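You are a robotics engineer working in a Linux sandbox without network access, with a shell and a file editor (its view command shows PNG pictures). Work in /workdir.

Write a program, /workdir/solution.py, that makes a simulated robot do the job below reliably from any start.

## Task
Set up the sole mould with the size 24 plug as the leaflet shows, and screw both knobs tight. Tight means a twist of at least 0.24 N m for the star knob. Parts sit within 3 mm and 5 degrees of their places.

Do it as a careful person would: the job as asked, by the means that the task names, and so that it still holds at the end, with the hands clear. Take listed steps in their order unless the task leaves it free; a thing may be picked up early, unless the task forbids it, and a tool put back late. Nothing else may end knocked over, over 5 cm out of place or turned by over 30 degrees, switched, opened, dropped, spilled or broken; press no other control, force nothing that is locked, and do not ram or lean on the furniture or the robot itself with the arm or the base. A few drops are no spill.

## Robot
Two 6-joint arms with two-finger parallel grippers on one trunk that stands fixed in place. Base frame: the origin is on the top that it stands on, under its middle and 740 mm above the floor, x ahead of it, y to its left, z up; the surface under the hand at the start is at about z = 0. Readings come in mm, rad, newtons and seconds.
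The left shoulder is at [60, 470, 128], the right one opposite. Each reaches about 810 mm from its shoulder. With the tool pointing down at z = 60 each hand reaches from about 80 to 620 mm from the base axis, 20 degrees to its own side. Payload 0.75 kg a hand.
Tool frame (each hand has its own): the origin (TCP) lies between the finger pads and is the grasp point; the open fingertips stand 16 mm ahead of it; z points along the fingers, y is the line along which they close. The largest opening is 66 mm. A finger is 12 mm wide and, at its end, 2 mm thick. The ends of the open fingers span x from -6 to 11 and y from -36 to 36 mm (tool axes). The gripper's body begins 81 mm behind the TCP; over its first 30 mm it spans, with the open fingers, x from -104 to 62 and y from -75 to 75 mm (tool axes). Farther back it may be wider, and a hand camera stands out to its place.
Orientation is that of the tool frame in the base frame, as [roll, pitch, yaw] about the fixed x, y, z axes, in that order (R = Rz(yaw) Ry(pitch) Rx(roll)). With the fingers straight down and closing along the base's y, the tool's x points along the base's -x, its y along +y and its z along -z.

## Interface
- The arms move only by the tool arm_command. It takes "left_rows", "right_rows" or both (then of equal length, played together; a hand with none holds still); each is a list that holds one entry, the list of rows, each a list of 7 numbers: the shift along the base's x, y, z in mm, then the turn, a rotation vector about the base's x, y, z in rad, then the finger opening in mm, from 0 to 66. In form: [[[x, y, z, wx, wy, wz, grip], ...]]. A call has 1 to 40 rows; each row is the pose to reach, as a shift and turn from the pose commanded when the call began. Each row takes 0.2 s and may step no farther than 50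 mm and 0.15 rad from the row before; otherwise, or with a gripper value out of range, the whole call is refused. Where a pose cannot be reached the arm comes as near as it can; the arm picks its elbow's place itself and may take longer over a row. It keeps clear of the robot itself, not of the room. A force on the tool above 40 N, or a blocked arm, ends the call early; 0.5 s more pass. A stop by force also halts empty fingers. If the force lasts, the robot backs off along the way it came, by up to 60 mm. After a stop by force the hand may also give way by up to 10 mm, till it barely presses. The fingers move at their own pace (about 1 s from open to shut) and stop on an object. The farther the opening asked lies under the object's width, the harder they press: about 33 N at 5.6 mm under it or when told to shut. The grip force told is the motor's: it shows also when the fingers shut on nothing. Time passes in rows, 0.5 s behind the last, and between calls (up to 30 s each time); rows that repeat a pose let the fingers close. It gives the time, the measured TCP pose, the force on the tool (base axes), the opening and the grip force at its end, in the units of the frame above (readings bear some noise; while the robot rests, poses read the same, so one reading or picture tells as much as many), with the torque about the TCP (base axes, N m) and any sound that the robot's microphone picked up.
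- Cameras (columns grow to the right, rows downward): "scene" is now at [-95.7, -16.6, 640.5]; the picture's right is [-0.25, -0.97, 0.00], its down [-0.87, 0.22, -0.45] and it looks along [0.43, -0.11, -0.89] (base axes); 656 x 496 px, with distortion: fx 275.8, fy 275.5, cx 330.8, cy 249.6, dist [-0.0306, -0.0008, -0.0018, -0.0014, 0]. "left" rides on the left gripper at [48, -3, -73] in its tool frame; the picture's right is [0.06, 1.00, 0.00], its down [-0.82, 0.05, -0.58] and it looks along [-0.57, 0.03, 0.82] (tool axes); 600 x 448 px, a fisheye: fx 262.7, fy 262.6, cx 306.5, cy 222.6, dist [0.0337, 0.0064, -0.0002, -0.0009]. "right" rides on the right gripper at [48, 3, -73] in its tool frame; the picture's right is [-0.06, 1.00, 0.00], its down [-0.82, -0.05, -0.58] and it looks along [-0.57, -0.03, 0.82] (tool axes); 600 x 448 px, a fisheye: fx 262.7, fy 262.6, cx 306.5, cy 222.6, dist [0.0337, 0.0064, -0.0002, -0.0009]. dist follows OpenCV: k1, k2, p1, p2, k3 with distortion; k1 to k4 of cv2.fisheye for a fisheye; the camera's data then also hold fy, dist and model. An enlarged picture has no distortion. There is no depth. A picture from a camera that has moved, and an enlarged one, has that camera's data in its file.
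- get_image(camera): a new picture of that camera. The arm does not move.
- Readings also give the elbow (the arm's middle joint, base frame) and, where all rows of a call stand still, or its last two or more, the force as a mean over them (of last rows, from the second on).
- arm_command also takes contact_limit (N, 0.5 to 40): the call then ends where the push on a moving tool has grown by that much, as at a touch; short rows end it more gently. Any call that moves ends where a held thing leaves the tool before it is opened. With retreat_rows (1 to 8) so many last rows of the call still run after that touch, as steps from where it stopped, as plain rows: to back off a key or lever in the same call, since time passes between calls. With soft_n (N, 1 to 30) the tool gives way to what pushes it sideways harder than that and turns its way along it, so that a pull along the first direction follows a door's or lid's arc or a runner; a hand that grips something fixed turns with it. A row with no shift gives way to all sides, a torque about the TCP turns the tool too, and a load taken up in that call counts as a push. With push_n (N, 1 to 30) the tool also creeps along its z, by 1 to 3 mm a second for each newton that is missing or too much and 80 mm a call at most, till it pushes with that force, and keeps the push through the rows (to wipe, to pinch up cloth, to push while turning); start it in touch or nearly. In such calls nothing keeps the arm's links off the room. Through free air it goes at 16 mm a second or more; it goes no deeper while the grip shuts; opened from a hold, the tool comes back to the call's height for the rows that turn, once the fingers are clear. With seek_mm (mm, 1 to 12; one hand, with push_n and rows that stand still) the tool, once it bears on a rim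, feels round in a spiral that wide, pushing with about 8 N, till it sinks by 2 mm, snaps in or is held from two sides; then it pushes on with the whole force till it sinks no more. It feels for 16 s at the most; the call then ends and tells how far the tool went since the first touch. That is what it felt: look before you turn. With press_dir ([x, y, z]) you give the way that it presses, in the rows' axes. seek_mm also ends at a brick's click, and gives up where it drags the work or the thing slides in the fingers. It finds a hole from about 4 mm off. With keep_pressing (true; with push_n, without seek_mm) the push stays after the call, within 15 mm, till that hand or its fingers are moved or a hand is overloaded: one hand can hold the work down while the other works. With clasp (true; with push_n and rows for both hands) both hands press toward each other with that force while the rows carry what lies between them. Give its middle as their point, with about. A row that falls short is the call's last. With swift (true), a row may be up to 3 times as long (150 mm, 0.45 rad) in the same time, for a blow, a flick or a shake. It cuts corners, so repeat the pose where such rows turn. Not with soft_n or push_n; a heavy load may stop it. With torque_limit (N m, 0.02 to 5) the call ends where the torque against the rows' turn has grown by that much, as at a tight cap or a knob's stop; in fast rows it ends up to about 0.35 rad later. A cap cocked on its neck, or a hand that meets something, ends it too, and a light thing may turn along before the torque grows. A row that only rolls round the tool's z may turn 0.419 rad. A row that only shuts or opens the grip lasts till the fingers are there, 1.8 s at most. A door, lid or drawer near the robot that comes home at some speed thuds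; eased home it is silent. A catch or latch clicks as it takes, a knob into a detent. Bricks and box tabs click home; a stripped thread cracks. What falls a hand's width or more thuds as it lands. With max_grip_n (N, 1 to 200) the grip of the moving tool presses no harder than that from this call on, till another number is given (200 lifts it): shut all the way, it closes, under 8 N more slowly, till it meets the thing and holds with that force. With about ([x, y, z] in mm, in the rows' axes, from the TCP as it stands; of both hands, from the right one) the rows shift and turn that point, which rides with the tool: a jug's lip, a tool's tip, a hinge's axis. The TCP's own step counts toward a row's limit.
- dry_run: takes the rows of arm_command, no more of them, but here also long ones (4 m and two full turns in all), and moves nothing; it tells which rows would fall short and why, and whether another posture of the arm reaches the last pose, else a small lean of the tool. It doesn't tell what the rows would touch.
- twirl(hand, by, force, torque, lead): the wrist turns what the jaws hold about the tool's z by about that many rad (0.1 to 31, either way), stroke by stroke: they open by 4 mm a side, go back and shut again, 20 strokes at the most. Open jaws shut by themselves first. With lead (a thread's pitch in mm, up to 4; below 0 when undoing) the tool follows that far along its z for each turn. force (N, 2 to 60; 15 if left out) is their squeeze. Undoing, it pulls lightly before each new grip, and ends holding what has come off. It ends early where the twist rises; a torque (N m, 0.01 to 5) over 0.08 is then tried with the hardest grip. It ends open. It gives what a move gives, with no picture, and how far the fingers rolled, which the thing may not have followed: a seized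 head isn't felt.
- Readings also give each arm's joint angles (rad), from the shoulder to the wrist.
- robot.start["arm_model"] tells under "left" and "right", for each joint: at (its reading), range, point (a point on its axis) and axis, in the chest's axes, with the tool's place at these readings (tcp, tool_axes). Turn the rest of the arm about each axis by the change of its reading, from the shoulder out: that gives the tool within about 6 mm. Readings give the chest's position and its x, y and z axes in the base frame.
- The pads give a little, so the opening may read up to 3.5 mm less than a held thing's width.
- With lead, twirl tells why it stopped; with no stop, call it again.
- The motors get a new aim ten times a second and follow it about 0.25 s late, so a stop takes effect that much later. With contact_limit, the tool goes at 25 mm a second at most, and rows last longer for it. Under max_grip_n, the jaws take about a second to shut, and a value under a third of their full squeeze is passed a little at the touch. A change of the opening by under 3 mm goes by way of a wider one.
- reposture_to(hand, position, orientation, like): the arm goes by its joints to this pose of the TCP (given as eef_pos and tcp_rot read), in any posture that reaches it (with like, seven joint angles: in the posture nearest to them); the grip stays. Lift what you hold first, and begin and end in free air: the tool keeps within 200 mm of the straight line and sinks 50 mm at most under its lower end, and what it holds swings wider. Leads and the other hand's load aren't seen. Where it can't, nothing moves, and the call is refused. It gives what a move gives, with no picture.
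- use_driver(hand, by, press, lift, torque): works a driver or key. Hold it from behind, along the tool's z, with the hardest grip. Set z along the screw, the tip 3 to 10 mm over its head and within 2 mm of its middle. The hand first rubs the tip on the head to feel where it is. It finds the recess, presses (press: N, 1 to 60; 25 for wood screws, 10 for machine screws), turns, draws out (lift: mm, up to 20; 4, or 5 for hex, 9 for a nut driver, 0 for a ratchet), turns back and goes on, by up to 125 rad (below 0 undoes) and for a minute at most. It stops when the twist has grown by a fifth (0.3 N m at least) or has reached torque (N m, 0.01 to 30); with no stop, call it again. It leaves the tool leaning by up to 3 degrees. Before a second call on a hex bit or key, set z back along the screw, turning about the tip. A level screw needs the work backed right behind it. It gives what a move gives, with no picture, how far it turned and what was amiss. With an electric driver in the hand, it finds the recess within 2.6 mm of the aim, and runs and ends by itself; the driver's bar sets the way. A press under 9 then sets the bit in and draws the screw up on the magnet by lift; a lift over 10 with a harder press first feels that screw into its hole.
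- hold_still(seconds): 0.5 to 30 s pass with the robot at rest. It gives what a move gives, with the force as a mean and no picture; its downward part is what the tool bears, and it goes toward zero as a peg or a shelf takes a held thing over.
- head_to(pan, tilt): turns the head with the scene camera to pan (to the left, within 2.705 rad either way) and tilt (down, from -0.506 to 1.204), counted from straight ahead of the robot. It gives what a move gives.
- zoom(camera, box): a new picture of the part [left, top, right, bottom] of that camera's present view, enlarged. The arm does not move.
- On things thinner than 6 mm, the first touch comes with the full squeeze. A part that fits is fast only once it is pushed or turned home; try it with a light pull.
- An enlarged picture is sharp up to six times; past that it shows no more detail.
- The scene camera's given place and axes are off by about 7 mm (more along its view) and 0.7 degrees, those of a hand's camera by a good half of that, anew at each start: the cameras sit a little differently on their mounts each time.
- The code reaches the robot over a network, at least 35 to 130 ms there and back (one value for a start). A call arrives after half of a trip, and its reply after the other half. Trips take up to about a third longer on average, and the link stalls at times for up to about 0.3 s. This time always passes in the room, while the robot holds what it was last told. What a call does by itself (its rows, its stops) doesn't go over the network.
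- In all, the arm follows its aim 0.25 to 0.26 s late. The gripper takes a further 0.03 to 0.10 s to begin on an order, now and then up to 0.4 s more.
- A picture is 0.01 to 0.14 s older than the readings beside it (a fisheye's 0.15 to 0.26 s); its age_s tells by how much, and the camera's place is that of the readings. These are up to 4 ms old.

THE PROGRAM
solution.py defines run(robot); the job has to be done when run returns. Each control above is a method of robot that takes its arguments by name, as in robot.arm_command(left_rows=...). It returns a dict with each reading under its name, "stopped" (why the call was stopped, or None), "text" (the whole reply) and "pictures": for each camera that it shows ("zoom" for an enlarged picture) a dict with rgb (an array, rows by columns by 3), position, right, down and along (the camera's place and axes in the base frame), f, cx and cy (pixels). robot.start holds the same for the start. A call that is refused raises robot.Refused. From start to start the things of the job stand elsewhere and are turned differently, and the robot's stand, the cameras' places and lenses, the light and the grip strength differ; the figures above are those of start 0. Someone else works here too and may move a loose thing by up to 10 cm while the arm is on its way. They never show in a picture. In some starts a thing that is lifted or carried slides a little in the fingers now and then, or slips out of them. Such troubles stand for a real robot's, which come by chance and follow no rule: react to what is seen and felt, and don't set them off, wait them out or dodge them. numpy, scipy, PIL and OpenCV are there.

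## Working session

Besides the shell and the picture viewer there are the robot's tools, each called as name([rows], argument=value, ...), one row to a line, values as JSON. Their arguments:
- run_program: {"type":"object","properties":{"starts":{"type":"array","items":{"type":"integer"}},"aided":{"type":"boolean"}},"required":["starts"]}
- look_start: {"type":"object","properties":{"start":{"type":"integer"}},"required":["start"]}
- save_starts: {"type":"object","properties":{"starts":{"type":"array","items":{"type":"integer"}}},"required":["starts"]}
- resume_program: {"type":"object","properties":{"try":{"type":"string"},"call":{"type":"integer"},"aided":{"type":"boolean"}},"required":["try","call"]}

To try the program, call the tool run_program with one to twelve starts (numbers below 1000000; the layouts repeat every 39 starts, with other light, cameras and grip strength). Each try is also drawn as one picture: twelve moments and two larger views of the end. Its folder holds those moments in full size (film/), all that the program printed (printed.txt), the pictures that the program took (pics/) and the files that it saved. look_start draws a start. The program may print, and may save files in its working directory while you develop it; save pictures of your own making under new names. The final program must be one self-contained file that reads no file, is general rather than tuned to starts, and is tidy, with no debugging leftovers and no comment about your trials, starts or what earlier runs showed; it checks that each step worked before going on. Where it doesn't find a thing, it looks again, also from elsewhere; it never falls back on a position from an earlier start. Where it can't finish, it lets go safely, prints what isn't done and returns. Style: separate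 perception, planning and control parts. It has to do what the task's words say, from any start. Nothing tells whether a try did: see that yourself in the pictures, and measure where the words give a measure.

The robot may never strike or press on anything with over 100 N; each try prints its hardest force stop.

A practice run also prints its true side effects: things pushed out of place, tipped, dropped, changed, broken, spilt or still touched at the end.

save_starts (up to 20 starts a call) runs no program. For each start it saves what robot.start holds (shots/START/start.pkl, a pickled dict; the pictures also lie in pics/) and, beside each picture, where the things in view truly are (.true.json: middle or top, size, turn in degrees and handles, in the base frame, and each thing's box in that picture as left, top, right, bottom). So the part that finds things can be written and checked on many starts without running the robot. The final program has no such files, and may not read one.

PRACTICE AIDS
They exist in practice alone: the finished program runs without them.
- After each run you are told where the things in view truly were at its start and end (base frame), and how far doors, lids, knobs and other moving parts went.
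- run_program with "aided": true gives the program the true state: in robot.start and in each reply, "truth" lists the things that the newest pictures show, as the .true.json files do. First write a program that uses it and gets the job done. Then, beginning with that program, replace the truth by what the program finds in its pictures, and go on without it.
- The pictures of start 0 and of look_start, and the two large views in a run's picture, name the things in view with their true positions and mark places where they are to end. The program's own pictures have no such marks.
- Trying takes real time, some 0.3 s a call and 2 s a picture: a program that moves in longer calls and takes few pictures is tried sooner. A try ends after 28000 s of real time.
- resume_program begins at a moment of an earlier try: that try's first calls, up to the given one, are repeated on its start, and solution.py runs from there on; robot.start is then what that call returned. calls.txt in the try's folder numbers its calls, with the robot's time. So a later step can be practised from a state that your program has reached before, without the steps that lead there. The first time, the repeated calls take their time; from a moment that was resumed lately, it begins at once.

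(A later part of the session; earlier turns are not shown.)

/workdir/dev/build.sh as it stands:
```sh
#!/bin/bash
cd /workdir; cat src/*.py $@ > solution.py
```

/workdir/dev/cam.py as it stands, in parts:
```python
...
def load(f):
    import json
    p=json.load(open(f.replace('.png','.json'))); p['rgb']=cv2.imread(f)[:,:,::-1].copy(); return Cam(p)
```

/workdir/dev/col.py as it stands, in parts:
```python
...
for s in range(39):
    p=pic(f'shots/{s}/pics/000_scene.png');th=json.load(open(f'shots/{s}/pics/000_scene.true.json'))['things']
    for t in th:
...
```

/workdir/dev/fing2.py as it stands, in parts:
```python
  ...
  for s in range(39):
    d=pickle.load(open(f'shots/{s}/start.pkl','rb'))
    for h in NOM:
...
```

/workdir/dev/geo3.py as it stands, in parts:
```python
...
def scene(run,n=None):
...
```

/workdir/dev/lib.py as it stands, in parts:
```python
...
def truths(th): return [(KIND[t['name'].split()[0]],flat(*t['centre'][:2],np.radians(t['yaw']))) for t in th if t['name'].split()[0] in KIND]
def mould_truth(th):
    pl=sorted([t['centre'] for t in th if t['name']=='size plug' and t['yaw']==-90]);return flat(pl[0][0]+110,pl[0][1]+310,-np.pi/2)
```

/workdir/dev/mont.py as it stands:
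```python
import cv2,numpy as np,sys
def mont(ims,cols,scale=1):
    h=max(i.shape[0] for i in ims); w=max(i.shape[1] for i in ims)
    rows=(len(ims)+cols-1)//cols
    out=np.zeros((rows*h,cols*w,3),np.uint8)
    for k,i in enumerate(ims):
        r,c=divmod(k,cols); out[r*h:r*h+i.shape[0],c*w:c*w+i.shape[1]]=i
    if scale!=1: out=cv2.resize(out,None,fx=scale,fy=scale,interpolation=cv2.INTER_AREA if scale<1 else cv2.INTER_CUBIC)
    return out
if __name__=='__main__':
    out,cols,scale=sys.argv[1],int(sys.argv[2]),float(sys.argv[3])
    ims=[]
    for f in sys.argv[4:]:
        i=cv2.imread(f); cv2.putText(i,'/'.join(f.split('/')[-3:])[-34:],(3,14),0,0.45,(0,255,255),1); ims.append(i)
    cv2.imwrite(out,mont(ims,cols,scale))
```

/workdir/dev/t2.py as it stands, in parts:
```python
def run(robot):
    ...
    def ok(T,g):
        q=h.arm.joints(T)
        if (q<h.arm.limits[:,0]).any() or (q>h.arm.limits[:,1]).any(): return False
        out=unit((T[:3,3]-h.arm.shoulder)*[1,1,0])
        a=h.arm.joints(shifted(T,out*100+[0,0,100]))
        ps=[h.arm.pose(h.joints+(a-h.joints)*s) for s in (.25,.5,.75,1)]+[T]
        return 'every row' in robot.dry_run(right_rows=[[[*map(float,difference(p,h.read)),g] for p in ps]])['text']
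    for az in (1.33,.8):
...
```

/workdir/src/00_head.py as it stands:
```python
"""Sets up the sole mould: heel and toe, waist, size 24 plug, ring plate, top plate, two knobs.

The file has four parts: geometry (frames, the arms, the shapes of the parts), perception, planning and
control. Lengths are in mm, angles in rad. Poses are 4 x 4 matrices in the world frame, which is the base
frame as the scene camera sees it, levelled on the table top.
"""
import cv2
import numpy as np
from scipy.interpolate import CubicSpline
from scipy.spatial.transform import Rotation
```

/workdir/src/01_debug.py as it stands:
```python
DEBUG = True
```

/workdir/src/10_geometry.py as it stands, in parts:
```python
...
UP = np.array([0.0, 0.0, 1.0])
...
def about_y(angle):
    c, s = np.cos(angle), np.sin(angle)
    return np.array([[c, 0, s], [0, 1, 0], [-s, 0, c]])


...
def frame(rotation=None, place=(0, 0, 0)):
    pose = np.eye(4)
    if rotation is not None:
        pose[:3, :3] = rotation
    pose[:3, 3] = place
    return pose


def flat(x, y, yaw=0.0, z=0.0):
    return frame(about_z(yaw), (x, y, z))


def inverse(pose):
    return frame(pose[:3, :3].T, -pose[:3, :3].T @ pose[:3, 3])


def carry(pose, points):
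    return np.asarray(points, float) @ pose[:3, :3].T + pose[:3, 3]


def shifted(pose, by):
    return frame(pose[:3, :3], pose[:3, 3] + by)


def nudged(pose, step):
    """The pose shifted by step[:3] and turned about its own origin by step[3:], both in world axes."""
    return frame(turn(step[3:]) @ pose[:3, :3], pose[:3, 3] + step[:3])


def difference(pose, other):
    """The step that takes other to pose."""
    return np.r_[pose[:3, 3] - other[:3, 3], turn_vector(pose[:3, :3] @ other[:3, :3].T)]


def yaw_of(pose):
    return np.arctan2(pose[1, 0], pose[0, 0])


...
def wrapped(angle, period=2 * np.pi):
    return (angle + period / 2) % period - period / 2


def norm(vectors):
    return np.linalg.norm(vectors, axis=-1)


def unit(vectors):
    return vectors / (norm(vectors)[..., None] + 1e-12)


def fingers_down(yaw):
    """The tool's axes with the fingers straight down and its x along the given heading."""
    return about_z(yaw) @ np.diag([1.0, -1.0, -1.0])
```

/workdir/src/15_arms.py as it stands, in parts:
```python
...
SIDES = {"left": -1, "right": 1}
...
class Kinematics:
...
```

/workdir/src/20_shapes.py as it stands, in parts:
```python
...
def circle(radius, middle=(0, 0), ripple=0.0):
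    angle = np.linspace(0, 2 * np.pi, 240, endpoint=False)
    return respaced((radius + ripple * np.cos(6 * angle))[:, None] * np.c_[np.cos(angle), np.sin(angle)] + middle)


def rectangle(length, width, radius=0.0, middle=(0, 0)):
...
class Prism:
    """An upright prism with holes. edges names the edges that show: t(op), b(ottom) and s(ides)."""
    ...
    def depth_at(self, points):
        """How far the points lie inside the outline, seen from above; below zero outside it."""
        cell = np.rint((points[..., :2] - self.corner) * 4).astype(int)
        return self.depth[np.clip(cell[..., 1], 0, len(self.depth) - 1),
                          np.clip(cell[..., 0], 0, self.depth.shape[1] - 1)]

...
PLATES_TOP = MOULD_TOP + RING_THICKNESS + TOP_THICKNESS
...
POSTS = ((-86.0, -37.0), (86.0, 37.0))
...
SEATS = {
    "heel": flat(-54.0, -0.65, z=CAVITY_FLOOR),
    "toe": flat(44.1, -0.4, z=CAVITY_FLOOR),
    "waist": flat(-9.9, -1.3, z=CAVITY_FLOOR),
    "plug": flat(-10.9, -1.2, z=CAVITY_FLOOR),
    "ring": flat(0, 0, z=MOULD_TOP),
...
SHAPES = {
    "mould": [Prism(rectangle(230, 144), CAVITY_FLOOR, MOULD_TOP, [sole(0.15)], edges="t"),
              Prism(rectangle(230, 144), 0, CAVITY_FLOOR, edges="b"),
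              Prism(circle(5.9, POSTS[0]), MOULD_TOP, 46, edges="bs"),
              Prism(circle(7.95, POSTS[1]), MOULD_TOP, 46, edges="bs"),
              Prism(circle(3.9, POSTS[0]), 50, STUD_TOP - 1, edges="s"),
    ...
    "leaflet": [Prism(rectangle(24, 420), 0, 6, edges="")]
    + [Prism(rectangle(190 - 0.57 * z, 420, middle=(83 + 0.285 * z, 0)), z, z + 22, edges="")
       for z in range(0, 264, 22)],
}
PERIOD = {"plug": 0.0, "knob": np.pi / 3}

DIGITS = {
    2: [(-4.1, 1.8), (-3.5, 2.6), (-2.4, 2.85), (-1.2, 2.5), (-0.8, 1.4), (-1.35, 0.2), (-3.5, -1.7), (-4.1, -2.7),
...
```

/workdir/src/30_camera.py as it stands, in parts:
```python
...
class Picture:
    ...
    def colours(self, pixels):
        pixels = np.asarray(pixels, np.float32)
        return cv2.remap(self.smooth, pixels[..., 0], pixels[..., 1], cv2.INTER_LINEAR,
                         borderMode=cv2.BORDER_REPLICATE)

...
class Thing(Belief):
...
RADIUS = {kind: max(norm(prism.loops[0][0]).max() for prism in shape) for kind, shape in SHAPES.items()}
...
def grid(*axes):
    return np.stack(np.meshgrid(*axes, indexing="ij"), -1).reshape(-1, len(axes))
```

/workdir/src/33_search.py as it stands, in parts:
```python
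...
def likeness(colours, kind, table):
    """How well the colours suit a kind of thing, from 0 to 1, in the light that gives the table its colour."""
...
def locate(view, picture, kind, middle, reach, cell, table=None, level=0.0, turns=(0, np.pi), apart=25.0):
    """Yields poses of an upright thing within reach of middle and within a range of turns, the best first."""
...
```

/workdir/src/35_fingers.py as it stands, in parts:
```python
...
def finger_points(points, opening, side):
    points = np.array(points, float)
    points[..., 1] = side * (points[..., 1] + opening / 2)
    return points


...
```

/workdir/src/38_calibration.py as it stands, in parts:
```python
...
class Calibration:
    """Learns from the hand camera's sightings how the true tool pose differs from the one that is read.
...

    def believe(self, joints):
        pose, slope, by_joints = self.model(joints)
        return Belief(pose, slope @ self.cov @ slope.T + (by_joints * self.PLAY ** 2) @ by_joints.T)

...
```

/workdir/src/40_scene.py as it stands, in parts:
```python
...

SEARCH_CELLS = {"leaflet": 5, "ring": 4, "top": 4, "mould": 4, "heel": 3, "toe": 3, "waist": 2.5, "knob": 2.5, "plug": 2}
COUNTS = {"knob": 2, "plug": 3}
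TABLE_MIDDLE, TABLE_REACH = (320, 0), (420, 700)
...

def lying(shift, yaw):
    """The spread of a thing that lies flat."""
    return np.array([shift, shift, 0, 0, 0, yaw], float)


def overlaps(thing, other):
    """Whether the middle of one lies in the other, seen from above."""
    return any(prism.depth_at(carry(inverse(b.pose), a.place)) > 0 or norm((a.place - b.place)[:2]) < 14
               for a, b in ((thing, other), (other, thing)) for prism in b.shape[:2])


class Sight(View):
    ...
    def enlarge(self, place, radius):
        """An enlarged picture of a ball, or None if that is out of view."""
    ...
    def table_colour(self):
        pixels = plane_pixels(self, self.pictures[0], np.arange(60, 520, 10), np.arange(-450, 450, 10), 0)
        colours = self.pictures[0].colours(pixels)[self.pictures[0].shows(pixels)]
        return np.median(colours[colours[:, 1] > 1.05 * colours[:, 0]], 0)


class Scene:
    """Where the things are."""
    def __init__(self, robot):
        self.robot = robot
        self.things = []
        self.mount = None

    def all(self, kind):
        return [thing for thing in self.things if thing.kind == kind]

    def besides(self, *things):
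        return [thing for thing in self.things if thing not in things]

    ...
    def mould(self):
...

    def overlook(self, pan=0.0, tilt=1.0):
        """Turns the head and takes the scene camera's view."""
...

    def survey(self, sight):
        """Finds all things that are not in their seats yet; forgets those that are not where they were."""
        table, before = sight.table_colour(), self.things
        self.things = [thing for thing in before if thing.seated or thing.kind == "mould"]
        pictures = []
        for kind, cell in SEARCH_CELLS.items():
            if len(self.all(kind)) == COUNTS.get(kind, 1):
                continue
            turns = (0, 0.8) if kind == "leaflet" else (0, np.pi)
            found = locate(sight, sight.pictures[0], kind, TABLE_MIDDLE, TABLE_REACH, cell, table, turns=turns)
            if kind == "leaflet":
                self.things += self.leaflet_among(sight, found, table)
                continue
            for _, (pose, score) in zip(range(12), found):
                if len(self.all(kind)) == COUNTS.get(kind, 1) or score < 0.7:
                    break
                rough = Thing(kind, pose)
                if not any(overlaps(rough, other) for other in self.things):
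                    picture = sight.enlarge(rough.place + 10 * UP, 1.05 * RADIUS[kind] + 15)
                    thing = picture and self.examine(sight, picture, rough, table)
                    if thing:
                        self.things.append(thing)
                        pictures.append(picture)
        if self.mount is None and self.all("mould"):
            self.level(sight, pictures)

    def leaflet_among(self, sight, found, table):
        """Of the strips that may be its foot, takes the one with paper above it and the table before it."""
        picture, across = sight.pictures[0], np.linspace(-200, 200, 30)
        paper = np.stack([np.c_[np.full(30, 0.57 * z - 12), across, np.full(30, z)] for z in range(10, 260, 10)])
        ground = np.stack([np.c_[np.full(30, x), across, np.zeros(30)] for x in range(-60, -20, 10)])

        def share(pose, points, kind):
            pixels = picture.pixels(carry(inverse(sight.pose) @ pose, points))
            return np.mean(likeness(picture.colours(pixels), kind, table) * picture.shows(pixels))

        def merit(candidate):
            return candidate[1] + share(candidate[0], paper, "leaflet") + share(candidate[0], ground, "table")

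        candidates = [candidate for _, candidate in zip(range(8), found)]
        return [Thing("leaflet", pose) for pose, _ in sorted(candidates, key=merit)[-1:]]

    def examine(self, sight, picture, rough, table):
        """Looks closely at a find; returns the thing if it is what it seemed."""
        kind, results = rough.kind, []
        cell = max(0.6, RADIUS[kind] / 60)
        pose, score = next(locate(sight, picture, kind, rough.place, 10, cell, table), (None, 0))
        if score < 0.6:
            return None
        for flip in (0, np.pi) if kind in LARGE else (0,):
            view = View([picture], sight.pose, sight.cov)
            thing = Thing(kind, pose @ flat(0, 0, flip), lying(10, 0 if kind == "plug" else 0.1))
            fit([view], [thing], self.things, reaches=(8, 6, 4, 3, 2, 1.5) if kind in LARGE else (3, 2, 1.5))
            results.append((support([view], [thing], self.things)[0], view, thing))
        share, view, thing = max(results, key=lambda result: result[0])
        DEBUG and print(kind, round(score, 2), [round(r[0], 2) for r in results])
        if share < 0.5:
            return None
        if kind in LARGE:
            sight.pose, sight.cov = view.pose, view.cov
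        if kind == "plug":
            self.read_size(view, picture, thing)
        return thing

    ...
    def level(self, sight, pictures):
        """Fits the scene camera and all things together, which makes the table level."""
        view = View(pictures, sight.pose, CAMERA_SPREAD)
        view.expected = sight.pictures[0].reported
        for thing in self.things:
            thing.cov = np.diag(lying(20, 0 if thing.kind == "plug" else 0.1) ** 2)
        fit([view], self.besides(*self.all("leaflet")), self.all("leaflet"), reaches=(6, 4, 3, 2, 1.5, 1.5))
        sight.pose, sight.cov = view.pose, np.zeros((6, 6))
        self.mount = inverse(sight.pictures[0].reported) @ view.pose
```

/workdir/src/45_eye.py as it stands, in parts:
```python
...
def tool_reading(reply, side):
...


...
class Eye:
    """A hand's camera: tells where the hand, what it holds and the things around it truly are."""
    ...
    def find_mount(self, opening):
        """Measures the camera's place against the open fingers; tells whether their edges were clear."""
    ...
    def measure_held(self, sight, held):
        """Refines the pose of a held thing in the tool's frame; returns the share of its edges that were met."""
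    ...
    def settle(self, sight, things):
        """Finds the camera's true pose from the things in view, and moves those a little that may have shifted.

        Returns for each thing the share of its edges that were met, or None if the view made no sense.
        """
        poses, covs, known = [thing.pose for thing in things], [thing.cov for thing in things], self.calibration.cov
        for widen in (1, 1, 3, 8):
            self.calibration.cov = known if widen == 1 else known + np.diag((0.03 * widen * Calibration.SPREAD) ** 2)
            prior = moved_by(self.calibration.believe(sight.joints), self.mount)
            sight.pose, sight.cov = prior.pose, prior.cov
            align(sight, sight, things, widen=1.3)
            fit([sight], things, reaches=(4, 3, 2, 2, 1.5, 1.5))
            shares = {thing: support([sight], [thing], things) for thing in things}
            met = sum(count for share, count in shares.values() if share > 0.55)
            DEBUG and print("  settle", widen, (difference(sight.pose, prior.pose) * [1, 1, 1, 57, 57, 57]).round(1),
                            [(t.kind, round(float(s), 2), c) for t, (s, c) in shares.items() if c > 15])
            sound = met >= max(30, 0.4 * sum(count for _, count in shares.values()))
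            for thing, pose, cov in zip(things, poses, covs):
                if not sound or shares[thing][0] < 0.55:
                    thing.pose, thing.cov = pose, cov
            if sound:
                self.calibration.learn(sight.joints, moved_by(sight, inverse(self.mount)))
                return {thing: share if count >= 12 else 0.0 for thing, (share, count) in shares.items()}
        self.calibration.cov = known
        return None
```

View /workdir/tmp/m.png

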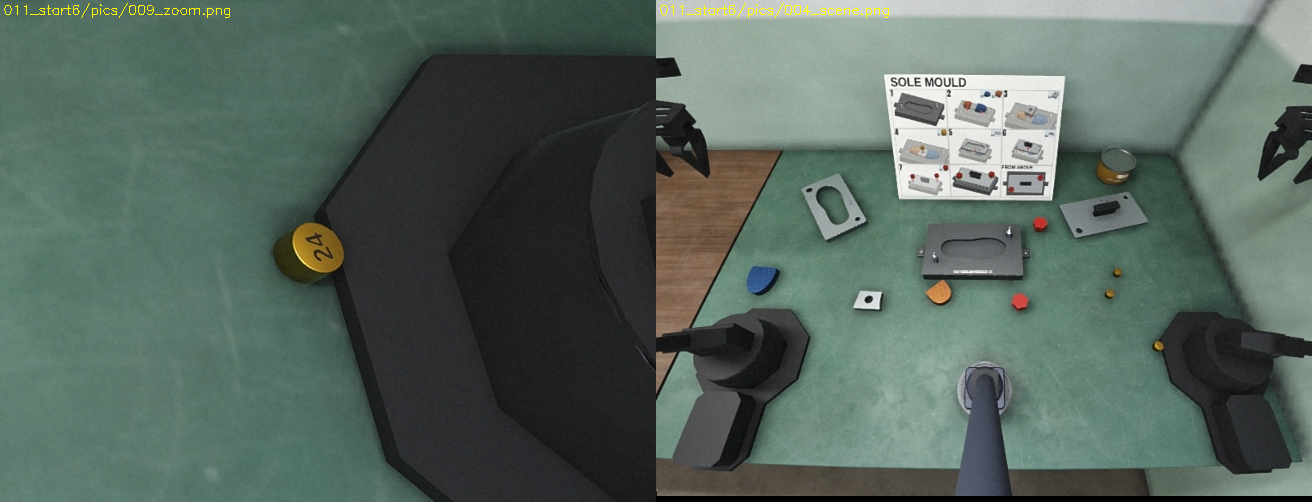

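```bash
cd /workdir; export OMP_NUM_THREADS=1 OPENBLAS_NUM_THREADS=1; python3 - <<'E'
s=open('src/20_shapes.py').read()
s=s.replace('''       for z in range(0, 264, 22)],
}''','''       for z in range(0, 264, 22)],
    "tin": [Prism(circle(49), 0, 60)],
    "pole": [Prism(circle(55), 0, 40), Prism(circle(32), 40, 700)],
    "foot": [Prism(circle(95), 0, 9), Prism(circle(62), 9, 170)],
}''').replace('PERIOD = {"plug": 0.0,','PERIOD = {"plug": 0.0, "tin": 0.0,')
open('src/20_shapes.py','w').write(s)
s=open('src/40_scene.py').read()
s=s.replace('SEARCH_CELLS = {"leaflet": 5, "ring": 4, "top": 4, "mould": 4, "heel": 3, "toe": 3, "waist": 2.5, "knob": 2.5, "plug": 2}',
'''SEARCH_CELLS = {"ring": 4, "top": 4, "mould": 4, "leaflet": 5, "heel": 3, "toe": 3, "waist": 2.5, "knob": 2.5,
                "plug": 2, "tin": 3}''')
a=s.index('    def survey');b=s.index('    def leaflet_among')
s=s[:a]+'''    def survey(self, sight):
        """Finds all things that are not in their seats yet; forgets those that are not where they were."""
        table, before, pictures = sight.table_colour(), self.things, []
        self.things = [thing for thing in before if thing.seated or thing.kind == "mould"]
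        for kind, cell in SEARCH_CELLS.items():
            turns = (0, 0.8) if kind == "leaflet" else (0, np.pi)
            found = locate(sight, sight.pictures[0], kind, TABLE_MIDDLE, TABLE_REACH, cell, table, turns=turns)
            if kind == "leaflet":
                self.things += self.leaflet_among(sight, found, table)
            for _ in range(12):
                pose, score = next(found, (None, 0)) if len(self.all(kind)) < COUNTS.get(kind, 1) else (None, 0)
                if score < 0.7:
                    break
                rough = Thing(kind, pose)
                if any(overlaps(rough, other) for other in self.things + self.body):
                    continue
                picture = sight.enlarge(rough.place + 10 * UP, 1.05 * RADIUS[kind] + 15)
                thing = picture and self.examine(sight, picture, rough, table)
                if thing:
                    self.things.append(thing)
                    pictures.append(picture)
        if self.mount is None and self.all("mould"):
            self.level(sight, pictures)
        self.sight, self.table = sight, table

    def bare(self, points):
        """The share of points on the table where the last survey saw nothing but the table."""
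        picture = self.sight.pictures[0]
        pixels = picture.pixels(carry(inverse(self.sight.pose), points))[None]
        return np.mean(likeness(picture.colours(pixels), "table", self.table) > 0.3)

'''+s[b:]
s=s.replace("table, before, pictures = sight.table_colour(), self.things, []\n        self.things = [thing for thing in before if","table, pictures = sight.table_colour(), []\n        self.things = [thing for thing in self.things if")
s=s.replace('''        self.things = []
        self.mount = None
''','''        self.things = []
        self.body = [Thing("pole", frame())] + [
            Thing("foot", flat(*Kinematics(robot.start, side).shoulder[:2])) for side in SIDES]
        self.mount = self.sight = self.table = None
''')
s=s.replace('''def lying(shift, yaw):
    """The spread of a thing that lies flat."""
    return np.array([shift, shift, 0, 0, 0, yaw], float)
''','''def lying(kind, shift, yaw):
    """The covariance of a thing that lies flat."""
    return np.diag(np.array([shift, shift, 0, 0, 0, yaw if PERIOD.get(kind, 1) else 0], float) ** 2)
''').replace('lying(10, 0 if kind == "plug" else 0.1)','lying(kind, 10, 0.1)').replace('np.diag(lying(20, 0 if thing.kind == "plug" else 0.1) ** 2)','lying(thing.kind, 20, 0.1)')
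open('src/40_scene.py','w').write(s)
E
cat > src/50_plan.py <<'E'
# ======================================================================================================
# Planning
# ======================================================================================================

OPEN = 66.0
FINGERTIP = np.array([2.5, 0.0, 16.0])
TILTS = (0, 0.15, -0.15, 0.3, -0.3, 0.45, -0.45, 0.65, -0.65, 0.85, -0.85)

# Where a part may be gripped: middle, heading of the closing line, width, height of the fingertips, cost.
GRIPS = {
    "heel": [((6, 0), np.pi / 2, 48.8, 8.5, 0.0), ((0, 0), 0, 46.6, 8.5, 0.6)],
    "toe": [((-14, 0), np.pi / 2, 61.5, 8.5, 0.0)],
    "waist": [((-3, 0), np.pi / 2, 52.0, 8.5, 0.0), ((0, 0), 0, 41.1, 8.5, 0.0)],
    "plug": [((0, 0), k * np.pi / 9, 17.8, 6.0, 0.0) for k in range(9)],
    "ring": [((-4, 40.4), np.pi / 2, 29.0, 5.0, 0.0), ((-4, -42.2), np.pi / 2, 25.5, 5.0, 0.0)],
    "top": [((0, 0), np.pi / 2, 21.0, 24.0, 0.0)],
    "knob": [((0, 0), (k + 0.5) * np.pi / 3, 32.5, 12.0, 0.0) for k in range(3)],
}
# How far above its seat a part is let go, and how far it has to rise to be free of what guides it.
DROP = {"heel": 1.0, "toe": 1.0, "waist": 1.0, "plug": 10.5, "ring": 3.5, "top": 0.0, "knob": 0.0}
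RISE = {"ring": 42.0, "top": 30.0}


class Grasp:
    """The tool's pose in a part's frame. The toe is nearly as wide as the jaws, so they slide on from its tip."""

    def __init__(self, kind, middle, heading, width, height, cost, tilt):
        axes = fingers_down(heading + np.pi / 2) @ about_y(tilt)
        tip = np.array([*middle, (height if abs(tilt) < 0.5 or height > 10 else 4) + 4.8 * abs(np.sin(tilt))])
        self.tool = frame(axes, tip - axes @ (FINGERTIP * (0 if kind == "knob" else 1, 1, 1)))
        self.width, self.tilt, self.cost = width, tilt, cost + 1.5 * abs(tilt)
        self.opening = min(OPEN, width + 16)
        self.entry = shifted(self.tool, (22.0 if kind == "toe" else 0, 0, 0))


GRASPS = {kind: [Grasp(kind, middle, heading + flip, width, height, cost, tilt)
                 for middle, heading, width, height, cost in grips for flip in (0, np.pi) for tilt in TILTS]
          for kind, grips in GRIPS.items()}


def hand_points(opening):
    """Points on the fingers and on the gripper's body, in the tool's frame."""
    z = np.r_[16, 12, 8, 4, 0, -6, -12, -20, -28, -36, -48, -60, -72]
    at, points = [-72, -36, -12, 16], []
    for level, low, high, outer in zip(z, *(np.interp(z, at, values) for values in (
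            [-28, -21, -12.4, -2.3], [26, 17, 13.1, 7.4], [43, 43, 14, 2]))):
        points.append(grid(np.linspace(low, high, 4), np.linspace(0, outer, 2 + int(outer / 9)), [level]))
    fingers = [finger_points(np.concatenate(points), opening, side) for side in (-1, 1)]
    body = grid(np.linspace(-104, 62, 12), np.linspace(-75, 75, 11), [-81, -111, -150])
    return np.concatenate(fingers + [body, grid([48, 70], [-18, 18], [-60, -75])])


def part_points(kind):
    """Points all over a part's outside."""
    loop = SHAPES[kind][0].loops[0][0][::12]
    return np.concatenate([np.c_[loop * share, np.full(len(loop), height)]
                           for share in (1, 0.85, 0.7, 0.5, 0.25) for height in (0, SHAPES[kind][0].top)])


def clearance(points, things):
    """The least distance of the points from the things, up to 12 mm."""
    least, low, high = 12.0, points.min(0), points.max(0)
    for thing in things:
        if norm(np.clip(thing.place, low, high)[:2] - thing.place[:2]) < RADIUS[thing.kind] + 12:
            local = carry(inverse(thing.pose), points)
            for prism in thing.shape:
                near = local[(local[:, 2] < prism.top + 12) & (local[:, 2] > prism.bottom - 12)]
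                if len(near):
                    gaps = np.maximum(-prism.depth_at(near), np.maximum(near[:, 2] - prism.top, prism.bottom - near[:, 2]))
                    least = min(least, gaps.min() - (8 if thing.kind == "leaflet" else 0))
    return least


def approach(tool, rise=22.0):
    """The two poses that lead to a place of work: just above it, and farther back along the fingers."""
    near = shifted(tool, rise * UP)
    return near, shifted(near, -35 * tool[:3, 2])


class Move:
    """One hand carries a thing to a goal, which is its seat or a place on the table on the way there."""

    def __init__(self, cost, thing, hand, grasp, goal, final):
        self.cost, self.thing, self.hand, self.grasp, self.goal, self.final = cost, thing, hand, grasp, goal, final


class Planner:
    RELAY_COST = 1.6

    def __init__(self, scene, hands):
        self.scene, self.hands = scene, hands

    @staticmethod
    def strain(hand, tool):
        """How awkward a pose is for the arm; infinite where it is out of reach."""
        joints = hand.calibration.rough_joints(tool)
        room = np.minimum(joints - hand.arm.limits[:, 0], hand.arm.limits[:, 1] - joints)
        if joints[2] < 0.48 or room.min() < 0.1 or joints[4] < 0.2:
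            return np.inf
        return 5 * max(0, 1.0 - joints[2]) ** 2 + 2 * max(0, 0.5 - room[5]) + max(0, 0.7 - joints[4])

    def station(self, hand, grasp, thing, pose, seat=False):
        """The cost of having the hand at a thing that lies at pose."""
        tool = shifted(pose, seat * DROP[thing.kind] * UP) @ grasp.tool
        stages = [tool, *approach(tool if seat else pose @ grasp.entry, RISE.get(thing.kind, 22.0) if seat else 22.0)]
        cost = max(self.strain(hand, stage) for stage in stages)
        if cost == np.inf or (seat and abs(grasp.tilt) > (0 if thing.kind == "knob" else 0.5)):
            return np.inf
        points, others = hand_points(grasp.opening), self.scene.besides(thing) + self.scene.body
        if seat:
            points = points[points[:, 2] < 10]
        placed = [carry(stage, points) for stage in stages + [pose @ grasp.entry] * (not seat)]
        gap = min(clearance(where, others) for where in placed)
        lowest = placed[0][points[:, 2] < -20, 2].min()
        return cost + grasp.cost / 2 + 0.12 * (12 - min(gap, lowest)) * (not seat or gap < 2.5) if min(
            gap, lowest - 8) > 0.5 else np.inf

    def allowed(self, hand, grasp, pose):
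        """Asks the robot whether the arm keeps clear of its own body there, with a little to spare."""
        tool = pose @ grasp.tool
        body = min(self.scene.body, key=lambda part: norm((part.place - tool[:3, 3])[:2]))
        away = (tool[:3, 3] - body.place) * (1, 1, 0)
        if norm(away) > 220:
            return True
        return hand.can_reach([shifted(tool, 100 * (unit(away) + UP)), approach(tool)[1], shifted(tool, -3 * unit(away))])

    def transfer(self, thing, seats, avoid=()):
        """The best next move that brings a thing toward one of some poses in its seat, or None."""
        picks, places = {}, {}
        for hand in self.hands:
            for grasp in GRASPS[thing.kind]:
                picks[hand, grasp] = self.station(hand, grasp, thing, thing.pose) + avoid.count((hand, grasp))
                places[hand, grasp] = min((self.station(hand, grasp, thing, seat, True), k) for k, seat in enumerate(seats))
        last = min(places, key=places.get)
        options = [(picks[key] + places[key][0], key, seats[places[key][1]]) for key in picks]
        options += [(picks[key] + places[last][0] + self.RELAY_COST, key, None) for key in picks]
        for cost, (hand, grasp), seat in sorted(options, key=lambda option: option[0]):
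            if cost < np.inf and self.allowed(hand, grasp, thing.pose):
                goal = self.relay_spot(thing, (hand, grasp), last) if seat is None else seat
                if goal is not None:
                    return Move(cost, thing, hand, grasp, goal, seat is not None)
        return None

    def relay_spot(self, thing, giver, taker):
        """A free place on the table where one grasp can leave the thing and another can take it up."""
        others = self.scene.besides(thing) + self.scene.body
        outline = part_points(thing.kind)
        outline[:, :2] += 14 * unit(outline[:, :2])
        spots = grid(np.arange(130, 480, 25.0), np.arange(-350, 351, 25.0))
        order = sum(np.maximum(0, abs(norm(spots - hand.arm.shoulder[:2]) - 400) - 90) ** 2 for hand, _ in (giver, taker))
        order = order / 20 + norm(spots - thing.place[:2]) + norm(spots - self.scene.mould.place[:2]) / 2
        order += 3 * np.maximum(0, 190 - norm(spots))
        found = []
        for spot in spots[np.argsort(order)]:
            for change in np.arange(-4, 4) * np.pi / 4:
                pose = flat(*spot, yaw_of(thing.pose) + change)
                points = carry(pose, outline)
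                if clearance(points, others) < 11:
                    continue
                cost = sum(self.station(hand, grasp, thing, pose) for hand, grasp in (giver, taker))
                if cost < np.inf:
                    found.append((cost + 0.05 * abs(change) + 0.004 * len(found) + 1 - self.scene.bare(points), pose))
            if len(found) > 120:
                break
        for _, pose in sorted(found, key=lambda option: option[0])[:20]:
            if self.allowed(*giver, pose) and self.allowed(*taker, pose):
                return pose
        return None

    def route(self, hand, goal):
        """Joint angles that lead the hand, with what it holds, clear of all things to a pose."""
        points = hand_points(max(hand.opening, hand.grip))
        if hand.held:
            points = np.r_[points, carry(hand.held.pose, part_points(hand.held.kind))]
        others = self.scene.things + self.scene.body
        ends = [hand.joints, hand.joints_for(goal)]

        def detour(joints, lift, draw):
            """The posture that is higher and nearer to the middle of the arm's range."""
            pose = hand.arm.pose(joints)
            out = (pose[:3, 3] - hand.arm.shoulder) * (1, 1, 0)
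            pose = shifted(pose, lift * UP + np.clip(330 - norm(out), -draw, draw) * unit(out))
            while hand.arm.joints(pose)[2] < 0.45:
                pose = shifted(pose, -5 * unit(out))
            result = hand.arm.joints(pose)
            result[3::2] = np.clip(joints[3::2] + wrapped(result[3::2] - joints[3::2]), -3, 3)
            return result

        best = (-np.inf, None)
        for lift, draw in ((0, 0), (25, 0), (50, 0), (25, 70), (50, 70), (90, 40), (50, 160), (100, 160), (170, 250)):
            path = [ends[0], *(detour(end, lift, draw) for end in ends if lift), ends[1]]
            gaps = []
            for before, after in zip(path, path[1:]):
                for share in np.linspace(0, 1, 2 + int(abs(after - before) @ (30, 25, 15, 8, 8, 5))):
                    where = carry(hand.calibration.pose(before + share * (after - before)), points)
                    gaps.append(min(clearance(where, others), where[:, 2].min() - 10))
            gap = min(gaps) - min(gaps[0], gaps[-1], 11)
            if not hand.can_follow(path[1:]):
                gap -= 30
            if gap > best[0]:
                best = (gap, path[1:])
            if gap > -0.5:
                break
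        DEBUG and best[0] < -0.5 and print("  ROUTE tight", best[0])
        return best[1]


E
python3 - <<'E'
s=open('src/38_calibration.py').read()
s=s.replace('''    def believe(self''','''    def rough_joints(self, pose):
        return self.arm.joints(shifted(pose, -self.values[9:12])) - self.values[:6]

    def believe(self''')
open('src/38_calibration.py','w').write(s)
E
cat > src/70_hand.py <<'E'
# ======================================================================================================
# Control
# ======================================================================================================

class Setback(Exception):
    """A step did not work; it may work after a new look at the table."""


class Hand:
    """Moves one arm to true poses, making up for its calibration and for the friction in its joints."""

    FRICTION = np.array([0.003, 0.013, 0.005, 0.0025, 0.002, 0.004])

    def __init__(self, robot, side):
        self.robot, self.side = robot, side
        self.arm = Kinematics(robot.start, side)
        self.calibration = Calibration(self.arm)
        self.eye = Eye(robot, side, self.calibration)
        self.grip = OPEN
        self.held = None
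        self.parked = False
        self.lead = np.zeros(6)
        self.take(robot.start)

    def take(self, reply):
        self.reply = reply
        self.joints = self.arm.joints(tool_reading(reply, self.side))
        self.opening = reply[self.side + "_gripper_width"]
        self.force = np.array(reply[self.side + "_force"])
        return reply

    @property
    def pose(self):
        return self.calibration.pose(self.joints)

    def joints_for(self, pose):
        """The joint readings at which the tool truly has this pose."""
        asked = self.arm.pose(self.calibration.rough_joints(pose))
        for _ in range(3):
            asked = nudged(asked, difference(pose, self.calibration.pose(self.arm.joints(asked))))
        return self.arm.joints(asked)

    def dry_run(self, path):
        """What the robot says about a way through a list of joint angles, and how many rows that took."""
        poses, before = [], self.joints
        for joints in path:
            count = int(np.clip(abs(joints - before).max() / 0.3, 1, 36 // len(path)))
            poses += [self.arm.pose(before + (joints - before) * (k + 1) / count) for k in range(count)]
            before = joints
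        origin = self.arm.pose(self.joints + self.lead)
        rows = [[*map(float, difference(pose, origin)), float(self.grip)] for pose in poses]
        try:
            return self.robot.dry_run(**{self.side + "_rows": [rows]})["text"], len(rows)
        except self.robot.Refused:
            return "", len(rows)

    def can_follow(self, path):
        return "fall short" not in self.dry_run(path)[0]

    def can_reach(self, poses):
        text, count = self.dry_run([self.joints_for(pose) for pose in poses])
        return str(count) not in re.findall(r"\d+", text.split("(")[0])

    def rows(self, path, start, pace):
        """Batches of rows that lead the command from start through a list of joint angles."""
        poses, before = [], start
        for joints in path:
            probes = [self.arm.pose(before + (joints - before) * k / 8) for k in range(9)]
            steps = np.array([difference(b, a) for a, b in zip(probes, probes[1:])])
            count = int(np.ceil(8 * max(norm(steps[:, :3]).max() / pace, norm(steps[:, 3:]).max() / 0.14, 0.1)))
            poses += [self.arm.pose(before + (joints - before) * (k + 1) / count) for k in range(count)]
            before = joints
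        origin, batches = self.arm.pose(start), [[]]
        for previous, pose in zip([origin] + poses, poses + poses[-1:]):
            if len(batches[-1]) == 40 or norm(difference(pose, origin)[3:]) > 2.8:
                origin = previous
                batches.append([])
            batches[-1].append([*map(float, difference(pose, origin)), float(self.grip)])
        return batches

    def send(self, rows, **options):
        self.parked = False
        return self.take(self.robot.arm_command(**{self.side + "_rows": [rows]}, **options))

    def follow(self, path, pace=35.0, touching=False, **options):
        """Leads the joints through a list of angles. Where they rest off the command in free air, that is sag."""
        command, lead, before, commands = self.joints + self.lead, self.lead, self.joints, []
        for joints in path:
            share = np.clip((joints - before) / 0.003, -1, 1)
            lead = np.clip(lead, -1.2 * self.FRICTION, 1.2 * self.FRICTION)
            lead = lead + share ** 2 * (np.sign(share) * self.FRICTION - lead)
            commands.append(joints + lead)
            before = joints
        for rows in self.rows(commands, command, pace):
            stopped = self.send(rows, **options)["stopped"]
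            if stopped:
                self.lead = np.zeros(6)
                raise Setback(f"the {self.side} arm was stopped: {stopped}")
        self.lead = commands[-1] - self.joints
        if not touching:
            self.lead = np.clip(self.lead, -1.2 * self.FRICTION, 1.2 * self.FRICTION)

    def go(self, *poses, pace=15.0, **options):
        """Moves along straight lines."""
        path, before = [], self.pose
        for pose in poses:
            step = difference(pose, before)
            count = 1 + int(norm(step[:3]) / 15)
            path += [self.joints_for(nudged(before, step * (k + 1) / count)) for k in range(count)]
            before = pose
        self.follow(path, pace, **options)

    def home_in(self, pose, across, along, tries=5, about=np.eye(4)):
        """Moves till the frame about, which rides on the tool, is near enough to pose: sideways and in height."""
        for attempt in range(tries + 1):
            miss = difference(pose, self.pose @ about)
            if attempt == tries or (norm(miss[:2]) + 25 * norm(miss[3:]) < across and abs(miss[2]) < along):
                DEBUG and print("  home_in", attempt, (miss * [1, 1, 1, 57, 57, 57]).round(1))
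                return miss
            self.go(pose @ inverse(about))

    def set_grip(self, opening):
        self.grip = opening
        self.send([[0.0] * 6 + [float(opening)]] * 2)


E
sed -i 's/^import cv2/import re\n\nimport cv2/' src/00_head.py
cat > src/80_job.py <<'E'
class Job:
    def __init__(self, robot):
        self.robot = robot
        self.scene = Scene(robot)
        self.hands = [Hand(robot, side) for side in SIDES]
        self.planner = Planner(self.scene, self.hands)

    def park(self, hand):
        if not hand.parked:
            place = np.array([290, -500 * SIDES[hand.side], 300])
            hand.follow(self.planner.route(hand, frame(fingers_down(np.pi), place)), pace=48)
            hand.parked = True

    def survey(self):
        for hand in self.hands:
            self.park(hand)
        self.scene.survey(self.scene.overlook())

    def wake(self, hand):
        """Makes room for a hand, and before its first work lets it get its bearings over the mould."""
        for other in self.hands:
            if other is not hand:
                self.park(other)
        if hand.eye.mount is not None:
            return
        for heading, height in ((0.7, 130), (-0.5, 110), (1.7, 120)):
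            side = SIDES[hand.side]
            place = self.scene.mould.place + (-70, -90 * side, height)
            hand.follow(self.planner.route(hand, frame(fingers_down(np.pi + heading * side), place)))
            if hand.eye.mount is not None or hand.eye.find_mount(hand.opening):
                self.look(hand)

    def look(self, hand, target=None, focus=None):
        sight = hand.eye.take(hand.opening, focus)
        hand.joints = sight.joints
        if hand.held:
            hand.held.cov = np.diag(np.square([1.5, 0.7, 1.5, 0.03, 0.06, 0.03]))
            before = hand.held.pose
            share = hand.eye.measure_held(sight, hand.held)
            DEBUG and print("  held", round(share, 2), (difference(hand.held.pose, before) * [1, 1, 1, 57, 57, 57]).round(1))
        for thing in self.scene.things:
            thing.cov = lying(thing.kind, *((0, 0) if thing.kind in ("mould", "leaflet") else (2.0, 0.03) if thing is target else (0.6, 0.008)))
        shares = hand.eye.settle(sight, self.scene.things)
        return sight, shares or {}

    def pick(self, move):
        hand, thing, grasp = move.hand, move.thing, move.grasp
        hand.grip = grasp.opening
        hand.follow(self.planner.route(hand, approach(thing.pose @ grasp.entry)[1]))
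        if self.look(hand, thing)[1].get(thing, 0) < 0.55:
            raise Setback(f"the {thing.kind} is not where it was")
        hand.home_in(approach(thing.pose @ grasp.entry)[0], 2.5, 3, tries=2)
        if self.look(hand, thing)[1].get(thing, 0) < 0.55:
            raise Setback(f"the {thing.kind} is not where it was")
        hand.home_in(shifted(thing.pose @ grasp.entry, 12 * UP), 1.5, 2.5)
        hand.home_in(shifted(thing.pose @ grasp.entry, 1.5 * UP), 1.5, 1.5, tries=2)
        hand.home_in(thing.pose @ grasp.tool, 1.3, 0.9)
        hand.set_grip(0)
        DEBUG and print("  gripped", hand.opening, grasp.width, hand.reply[hand.side + "_gripper_force"])
        self.scene.things.remove(thing)
        hand.held = Thing(thing.kind, inverse(grasp.tool))
        hand.go(*approach(hand.pose))
        self.look(hand)

    def seat(self, move):
        hand, kind, goal = move.hand, move.thing.kind, move.goal
        near, over = approach(shifted(goal, DROP[kind] * UP) @ inverse(hand.held.pose), RISE.get(kind, 22.0))
        hand.follow(self.planner.route(hand, over))
        self.look(hand)
        rim = {"heel": 7.8, "toe": 7.8, "waist": 15.7, "plug": 15.7, "ring": 34.2, "top": 20.3, "knob": 10}[kind]
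        hand.home_in(shifted(goal, (rim + 10) * UP), 2.5, 3, tries=2, about=hand.held.pose)
        self.look(hand)
        hand.home_in(shifted(goal, (rim + 3) * UP), 0.7, 1.5, about=hand.held.pose)
        self.look(hand)
        hand.home_in(shifted(goal, (rim + 2) * UP), 0.6, 1.5, tries=8, about=hand.held.pose)
        self.experiment(move)
E
cat > dev/x1.py <<'E'
np.set_printoptions(precision=2,suppress=True,linewidth=200)
def rep(hand,goal,tag):
    print(tag,(difference(hand.pose@hand.held.pose,goal)*[1,1,1,57,57,57]).round(1),'F',hand.force,'lead',(hand.lead*1000).round(0))
def experiment(self,move):
    hand,goal,kind=move.hand,move.goal,move.thing.kind
    rep(hand,goal,'before')
    for k in range(2):
        hand.go(shifted(goal,(DROP[kind]-2-2*k)*UP)@inverse(hand.held.pose),pace=3,touching=True);rep(hand,goal,'down')
    self.look(hand);rep(hand,goal,'seen')
    hand.set_grip(move.grasp.opening);t=move.thing;t.pose=goal;t.seated=True;self.scene.things.append(t);hand.held=None
    hand.go(*approach(hand.pose))
    self.look(hand,t);print('RESULT',(difference(t.pose,goal)*[1,1,1,57,57,57]).round(1))
Job.experiment=experiment
def run(robot):
    j=Job(robot);j.survey()
    for kind in('heel','toe','waist','plug','ring','top'):
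        t=max(j.scene.all(kind),key=lambda t:t.size or 0)
        m=j.planner.transfer(t,[j.scene.mould.pose@SEATS[kind]])
        print('MOVE',kind,m.hand.side,m.cost,m.grasp.tilt,m.final)
        if not m.final: break
        j.wake(m.hand);j.pick(m);j.seat(m)
E
cat > dev/p1.py <<'E'
from lib import *
import lib,time
cv2.setNumThreads(1)
class R:
    Refused=KeyError
    def dry_run(s,**k): return {'text':'every row'}
for s in map(int,sys.argv[1:]):
    r=R();r.start=pickle.load(open(f'shots/{s}/start.pkl','rb'));th=json.load(open(f'shots/{s}/pics/000_scene.true.json'))['things']
    j=Job(r);S=j.scene;S.bare=lambda p:1;T=truths(th)
    try: M=mould_truth(th)
    except: continue
    S.things=[Thing(k,p) for k,p in T]+[Thing('mould',M)]+[Thing('leaflet',flat(*t['centre'][:2],np.radians(t['yaw']+90))@flat(-84,0)) for t in th if 'leaf' in t['name']]
    out=[];t0=time.time()
    for kind,post in[(k,0) for k in('heel','toe','waist','plug','ring','top')]+[('knob',0),('knob',1)]:
        c=[t for t in S.all(kind) if not t.seated and (kind!='plug' or abs(yaw_of(t.pose)+np.pi/2)>1e-6)]
        if not c: out.append(kind+'?');continue
        seats=[M@SEATS[kind]] if kind!='knob' else [M@flat(*POSTS[post],k*np.pi/6,PLATES_TOP) for k in range(12)]
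        txt=kind
        for _ in range(3):
            ms=[m for m in(j.planner.transfer(t,seats) for t in c) if m]
            if not ms: txt+=' NONE';break
            m=min(ms,key=lambda m:m.cost);txt+=' %s%.1f/%.2f'%(m.hand.side[0],m.cost,m.grasp.tilt);m.thing.pose=m.goal;c=[m.thing]
            if m.final: m.thing.seated=True;break
            txt+='>(%d,%d)'%tuple(m.goal[:2,3])
        out.append(txt)
    print(s,'%.0fs'%(time.time()-t0),' | '.join(out).replace('/0.00',''),flush=True)
E
python3 dev/p1.py $(seq 0 19) > tmp/a & python3 dev/p1.py $(seq 20 38) > tmp/b; wait; cat tmp/a tmp/b
```

```text
0 12s heel r1.0 | toe l1.7/0.30 | waist l1.2/-0.15 | plug r0.5/0.30 | ring l1.5/-0.30 | top r0.2 | knob r1.0 | knob r1.0
1 7s heel r1.6 | toe l0.8/0.45 | waist r0.0 | plug r0.0 | ring l1.0/0.45 | top r0.4 | knob r1.7 | knob r2.3
2 9s heel l0.3/0.15 | toe l1.6>(180,25) r0.0 | waist l1.6>(180,25) r0.0 | plug r0.0 | ring l1.4/-0.30 | top r0.0 | knob r1.7 | knob r1.0
3 16s heel r1.2/-0.15 | toe l1.3/-0.15 | waist r1.0 | plug r0.5/0.15 | ring l0.8/-0.15 | top r0.0 | knob r1.6>(130,-75) l1.0 | knob r1.0
4 21s heel l1.0 | toe l0.8/-0.15 | waist l0.1 | plug r0.0 | ring l1.0 | top r0.0 | knob r1.6>(155,-25) l1.0 | knob r1.0
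5 10s heel l0.0 | toe l0.3/0.15 | waist l0.0 | plug r0.4/-0.30 | ring l0.0 | top r0.5/0.30 | knob r1.6>(205,0) l0.0 | knob r0.1
6 12s heel l1.0/0.30 | toe l0.2 | waist l0.0 | plug r0.9/0.45 | ring l0.0 | top r0.3/-0.15 | knob l0.2 | knob r0.0
7 10s heel l1.0 | toe l0.2/-0.15 | waist l1.0 | plug l0.0 | ring l1.0 | top r0.5/0.30 | knob r1.6>(155,-25) l0.0 | knob r0.5
8 11s heel r1.0 | toe l1.6>(130,25) r0.0 | waist l1.4/0.30 | plug r0.0 | ring l1.2/0.45 | top r0.0 | knob l1.0 | knob r1.0
9 9s heel l0.4/-0.15 | toe l0.9/-0.45 | waist r0.9 | plug r1.0 | ring l0.9/0.30 | top r0.0 | knob r0.7 | knob r3.1/-0.30>(180,-75) r0.0
10 8s heel l1.8/0.15>(130,50) r0.1 | toe l1.0/0.45 | waist r1.1 | plug r0.8/0.30 | ring l0.9/0.30 | top r0.2/-0.15 | knob r0.7 | knob r1.0
11 8s heel l0.0 | toe l0.0 | waist l0.0 | plug l0.3/0.15 | ring l0.0 | top r0.4/0.15 | knob r1.6>(180,-25) l0.0 | knob r0.0
12 9s heel l1.0 | toe l1.2/0.15 | waist l1.3/0.15 | plug r0.4/-0.30 | ring l0.3/-0.15 | top r1.4/0.45 | knob r1.6>(155,-25) l0.0 | knob r1.1
13 9s heel r1.0 | toe l1.2/0.45 | waist l1.4/0.30 | plug r0.0 | ring l1.6>(130,-125) r0.0 | top r1.0 | knob l1.0 | knob r1.0
14 5s heel l1.2/0.30 | toe l0.8/0.45 | waist r1.1 | plug r1.0 | ring l1.5/0.30 | top r0.4 | knob r0.7 | knob r1.0
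15 18s heel l1.0 | toe l0.7/-0.30 | waist l0.2/0.15 | plug r1.5 | ring l1.5/0.30 | top r0.2/0.15 | knob r1.6>(155,-25) l1.0 | knob r1.0
16 9s heel l1.3/0.15 | toe l0.8/0.45 | waist r1.0 | plug r1.0 | ring l0.5/-0.30 | top r1.0 | knob r1.7 | knob l3.9/-0.30>(155,0) r0.0
17 8s heel l1.0 | toe l0.2/0.15 | waist l0.0 | plug r1.4/-0.30 | ring l1.0 | top r0.7/0.45 | knob r1.6>(155,-25) l0.0 | knob r0.1
18 8s heel l1.0 | toe l1.0/0.45 | waist l0.9/-0.15 | plug l0.0 | ring l0.0 | top r0.9/-0.30 | knob r1.6>(155,-25) l0.0 | knob r1.1
19 9s heel l1.0 | toe l0.5/0.30 | waist l0.2/0.15 | plug r1.2 | ring l0.6/-0.15 | top r1.2/0.15 | knob l1.1 | knob r2.8/-0.30>(180,-75) r0.0
20 7s heel l1.3/0.15 | toe l1.0/0.45 | waist r1.0 | plug r0.0 | ring l0.5/-0.30 | top r0.0 | knob r1.7 | knob r1.0
21 7s heel r1.0 | toe l0.8/0.45 | waist l1.4/0.30 | plug r0.8/0.15 | ring l1.4/-0.30 | top r0.4/0.15 | knob r0.7 | knob r1.0
22 6s heel r1.0 | toe l0.8/0.45 | waist l0.7/-0.30 | plug r1.0 | ring l1.3/0.15 | top r0.0 | knob l1.0 | knob r1.0
23 6s heel l0.2/-0.15 | toe l1.6/-0.45 | waist r1.0 | plug r0.2/0.15 | ring l0.5/-0.15 | top r1.0 | knob r0.1 | knob r1.0
24 13s heel l1.0 | toe r1.8/-0.15 | waist l0.7/-0.30 | plug r1.0 | ring l0.1 | top r0.4 | knob l1.0 | knob r1.0
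25 11s heel r2.1 | toe l0.8/0.45 | waist l0.5/0.30 | plug r0.0 | ring l2.1/0.45>(155,100) r0.3/-0.15 | top r0.4 | knob l0.1 | knob r1.0
26 15s heel r1.1/0.30 | toe l0.3/-0.15 | waist l0.1 | plug r0.5/0.30 | ring l0.7/-0.15 | top r0.1 | knob r1.6>(155,-25) l1.0 | knob r1.0
27 10s heel l1.2/-0.15 | toe l1.1/-0.45 | waist l0.4/-0.15 | plug r2.9/0.45>(130,-175) r0.6/0.30 | ring l1.1/-0.30 | top r0.4 | knob r0.1 | knob r1.0
28 6s heel r1.0/0.15 | toe l1.5/-0.45 | waist l0.6/0.30 | plug r1.0 | ring l1.0/0.30 | top r0.4 | knob r0.1 | knob r1.0
29 8s heel r1.5/0.15 | toe l1.6>(155,50) r0.0 | waist l1.5/0.30 | plug r0.5/0.30 | ring l0.5/0.30 | top r0.4 | knob r1.7 | knob r1.0
30 7s heel l1.3/0.15 | toe l1.2/0.45 | waist r1.0 | plug r1.0 | ring l1.4/-0.30 | top r0.0 | knob r1.7 | knob r1.0
31 10s heel l1.3/-0.15 | toe l0.8/0.45 | waist l2.6>(130,50) r0.0 | plug r0.8/0.45 | ring l0.5/0.30 | top r1.0 | knob l0.1 | knob r0.0
32 5s heel l1.0 | toe l0.6/0.15 | waist r1.0 | plug r0.0 | ring l0.0 | top r0.2/-0.15 | knob r2.1 | knob r1.0
33 9s heel l1.3/0.15 | toe l0.8/0.45 | waist r1.0 | plug r1.0 | ring l1.3/-0.45 | top r0.4/0.15 | knob r2.2 | knob l2.9/-0.30>(155,-25) r0.0
34 5s heel l1.3/0.15 | toe l0.8/0.45 | waist l1.4/0.30 | plug r0.0 | ring l0.5/0.30 | top r0.0 | knob r1.7 | knob r1.0
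35 5s heel l0.0 | toe l0.5/-0.30 | waist l0.2/-0.15 | plug r0.2 | ring l0.2/-0.15 | top r0.2/0.15 | knob l0.0 | knob r0.0
36 14s heel l1.0 | toe l0.3/-0.15 | waist l1.0 | plug r0.5/-0.30 | ring l0.4 | top r1.4/0.30 | knob l0.0 | knob r0.1
37 7s heel l1.3/0.15 | toe l2.0/0.45 | waist l0.6/-0.30 | plug r0.4/0.15 | ring l1.3/0.45 | top r0.0 | knob l1.5 | knob r1.0
38 5s heel l0.4/-0.15 | toe l0.9/-0.45 | waist r0.0 | plug r0.0 | ring l0.5/-0.30 | top r0.0 | knob l0.0 | knob r0.0
```

```bash
cd /workdir; python3 - <<'E'
s=open('src/20_shapes.py').read()
s=s.replace('Prism(rectangle(190 - 0.57 * z, 420, middle=(83 + 0.285 * z, 0)), z, z + 22, edges="")','Prism(rectangle(200 - 0.57 * z, 432, middle=(83 + 0.285 * z, 0)), z, z + 22, edges="")')
open('src/20_shapes.py','w').write(s)
s=open('src/50_plan.py').read()
s=s.replace(' - (8 if thing.kind == "leaflet" else 0))',')')
open('src/50_plan.py','w').write(s)
s=open('src/45_eye.py').read()
s=s.replace('''[(t.kind, round(float(s), 2), c) for t, (s, c) in shares.items() if c > 15])''','''" ".join("%s %.2f/%d" % (t.kind, s, c) for t, (s, c) in shares.items() if c > 15))''')
open('src/45_eye.py','w').write(s)
s=open('src/40_scene.py').read()
s=s.replace('[round(r[0], 2) for r in results]','np.round([r[0] for r in results], 2)')
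open('src/40_scene.py','w').write(s)
E
dev/build.sh dev/x1.py
```

```text
(no output)
```

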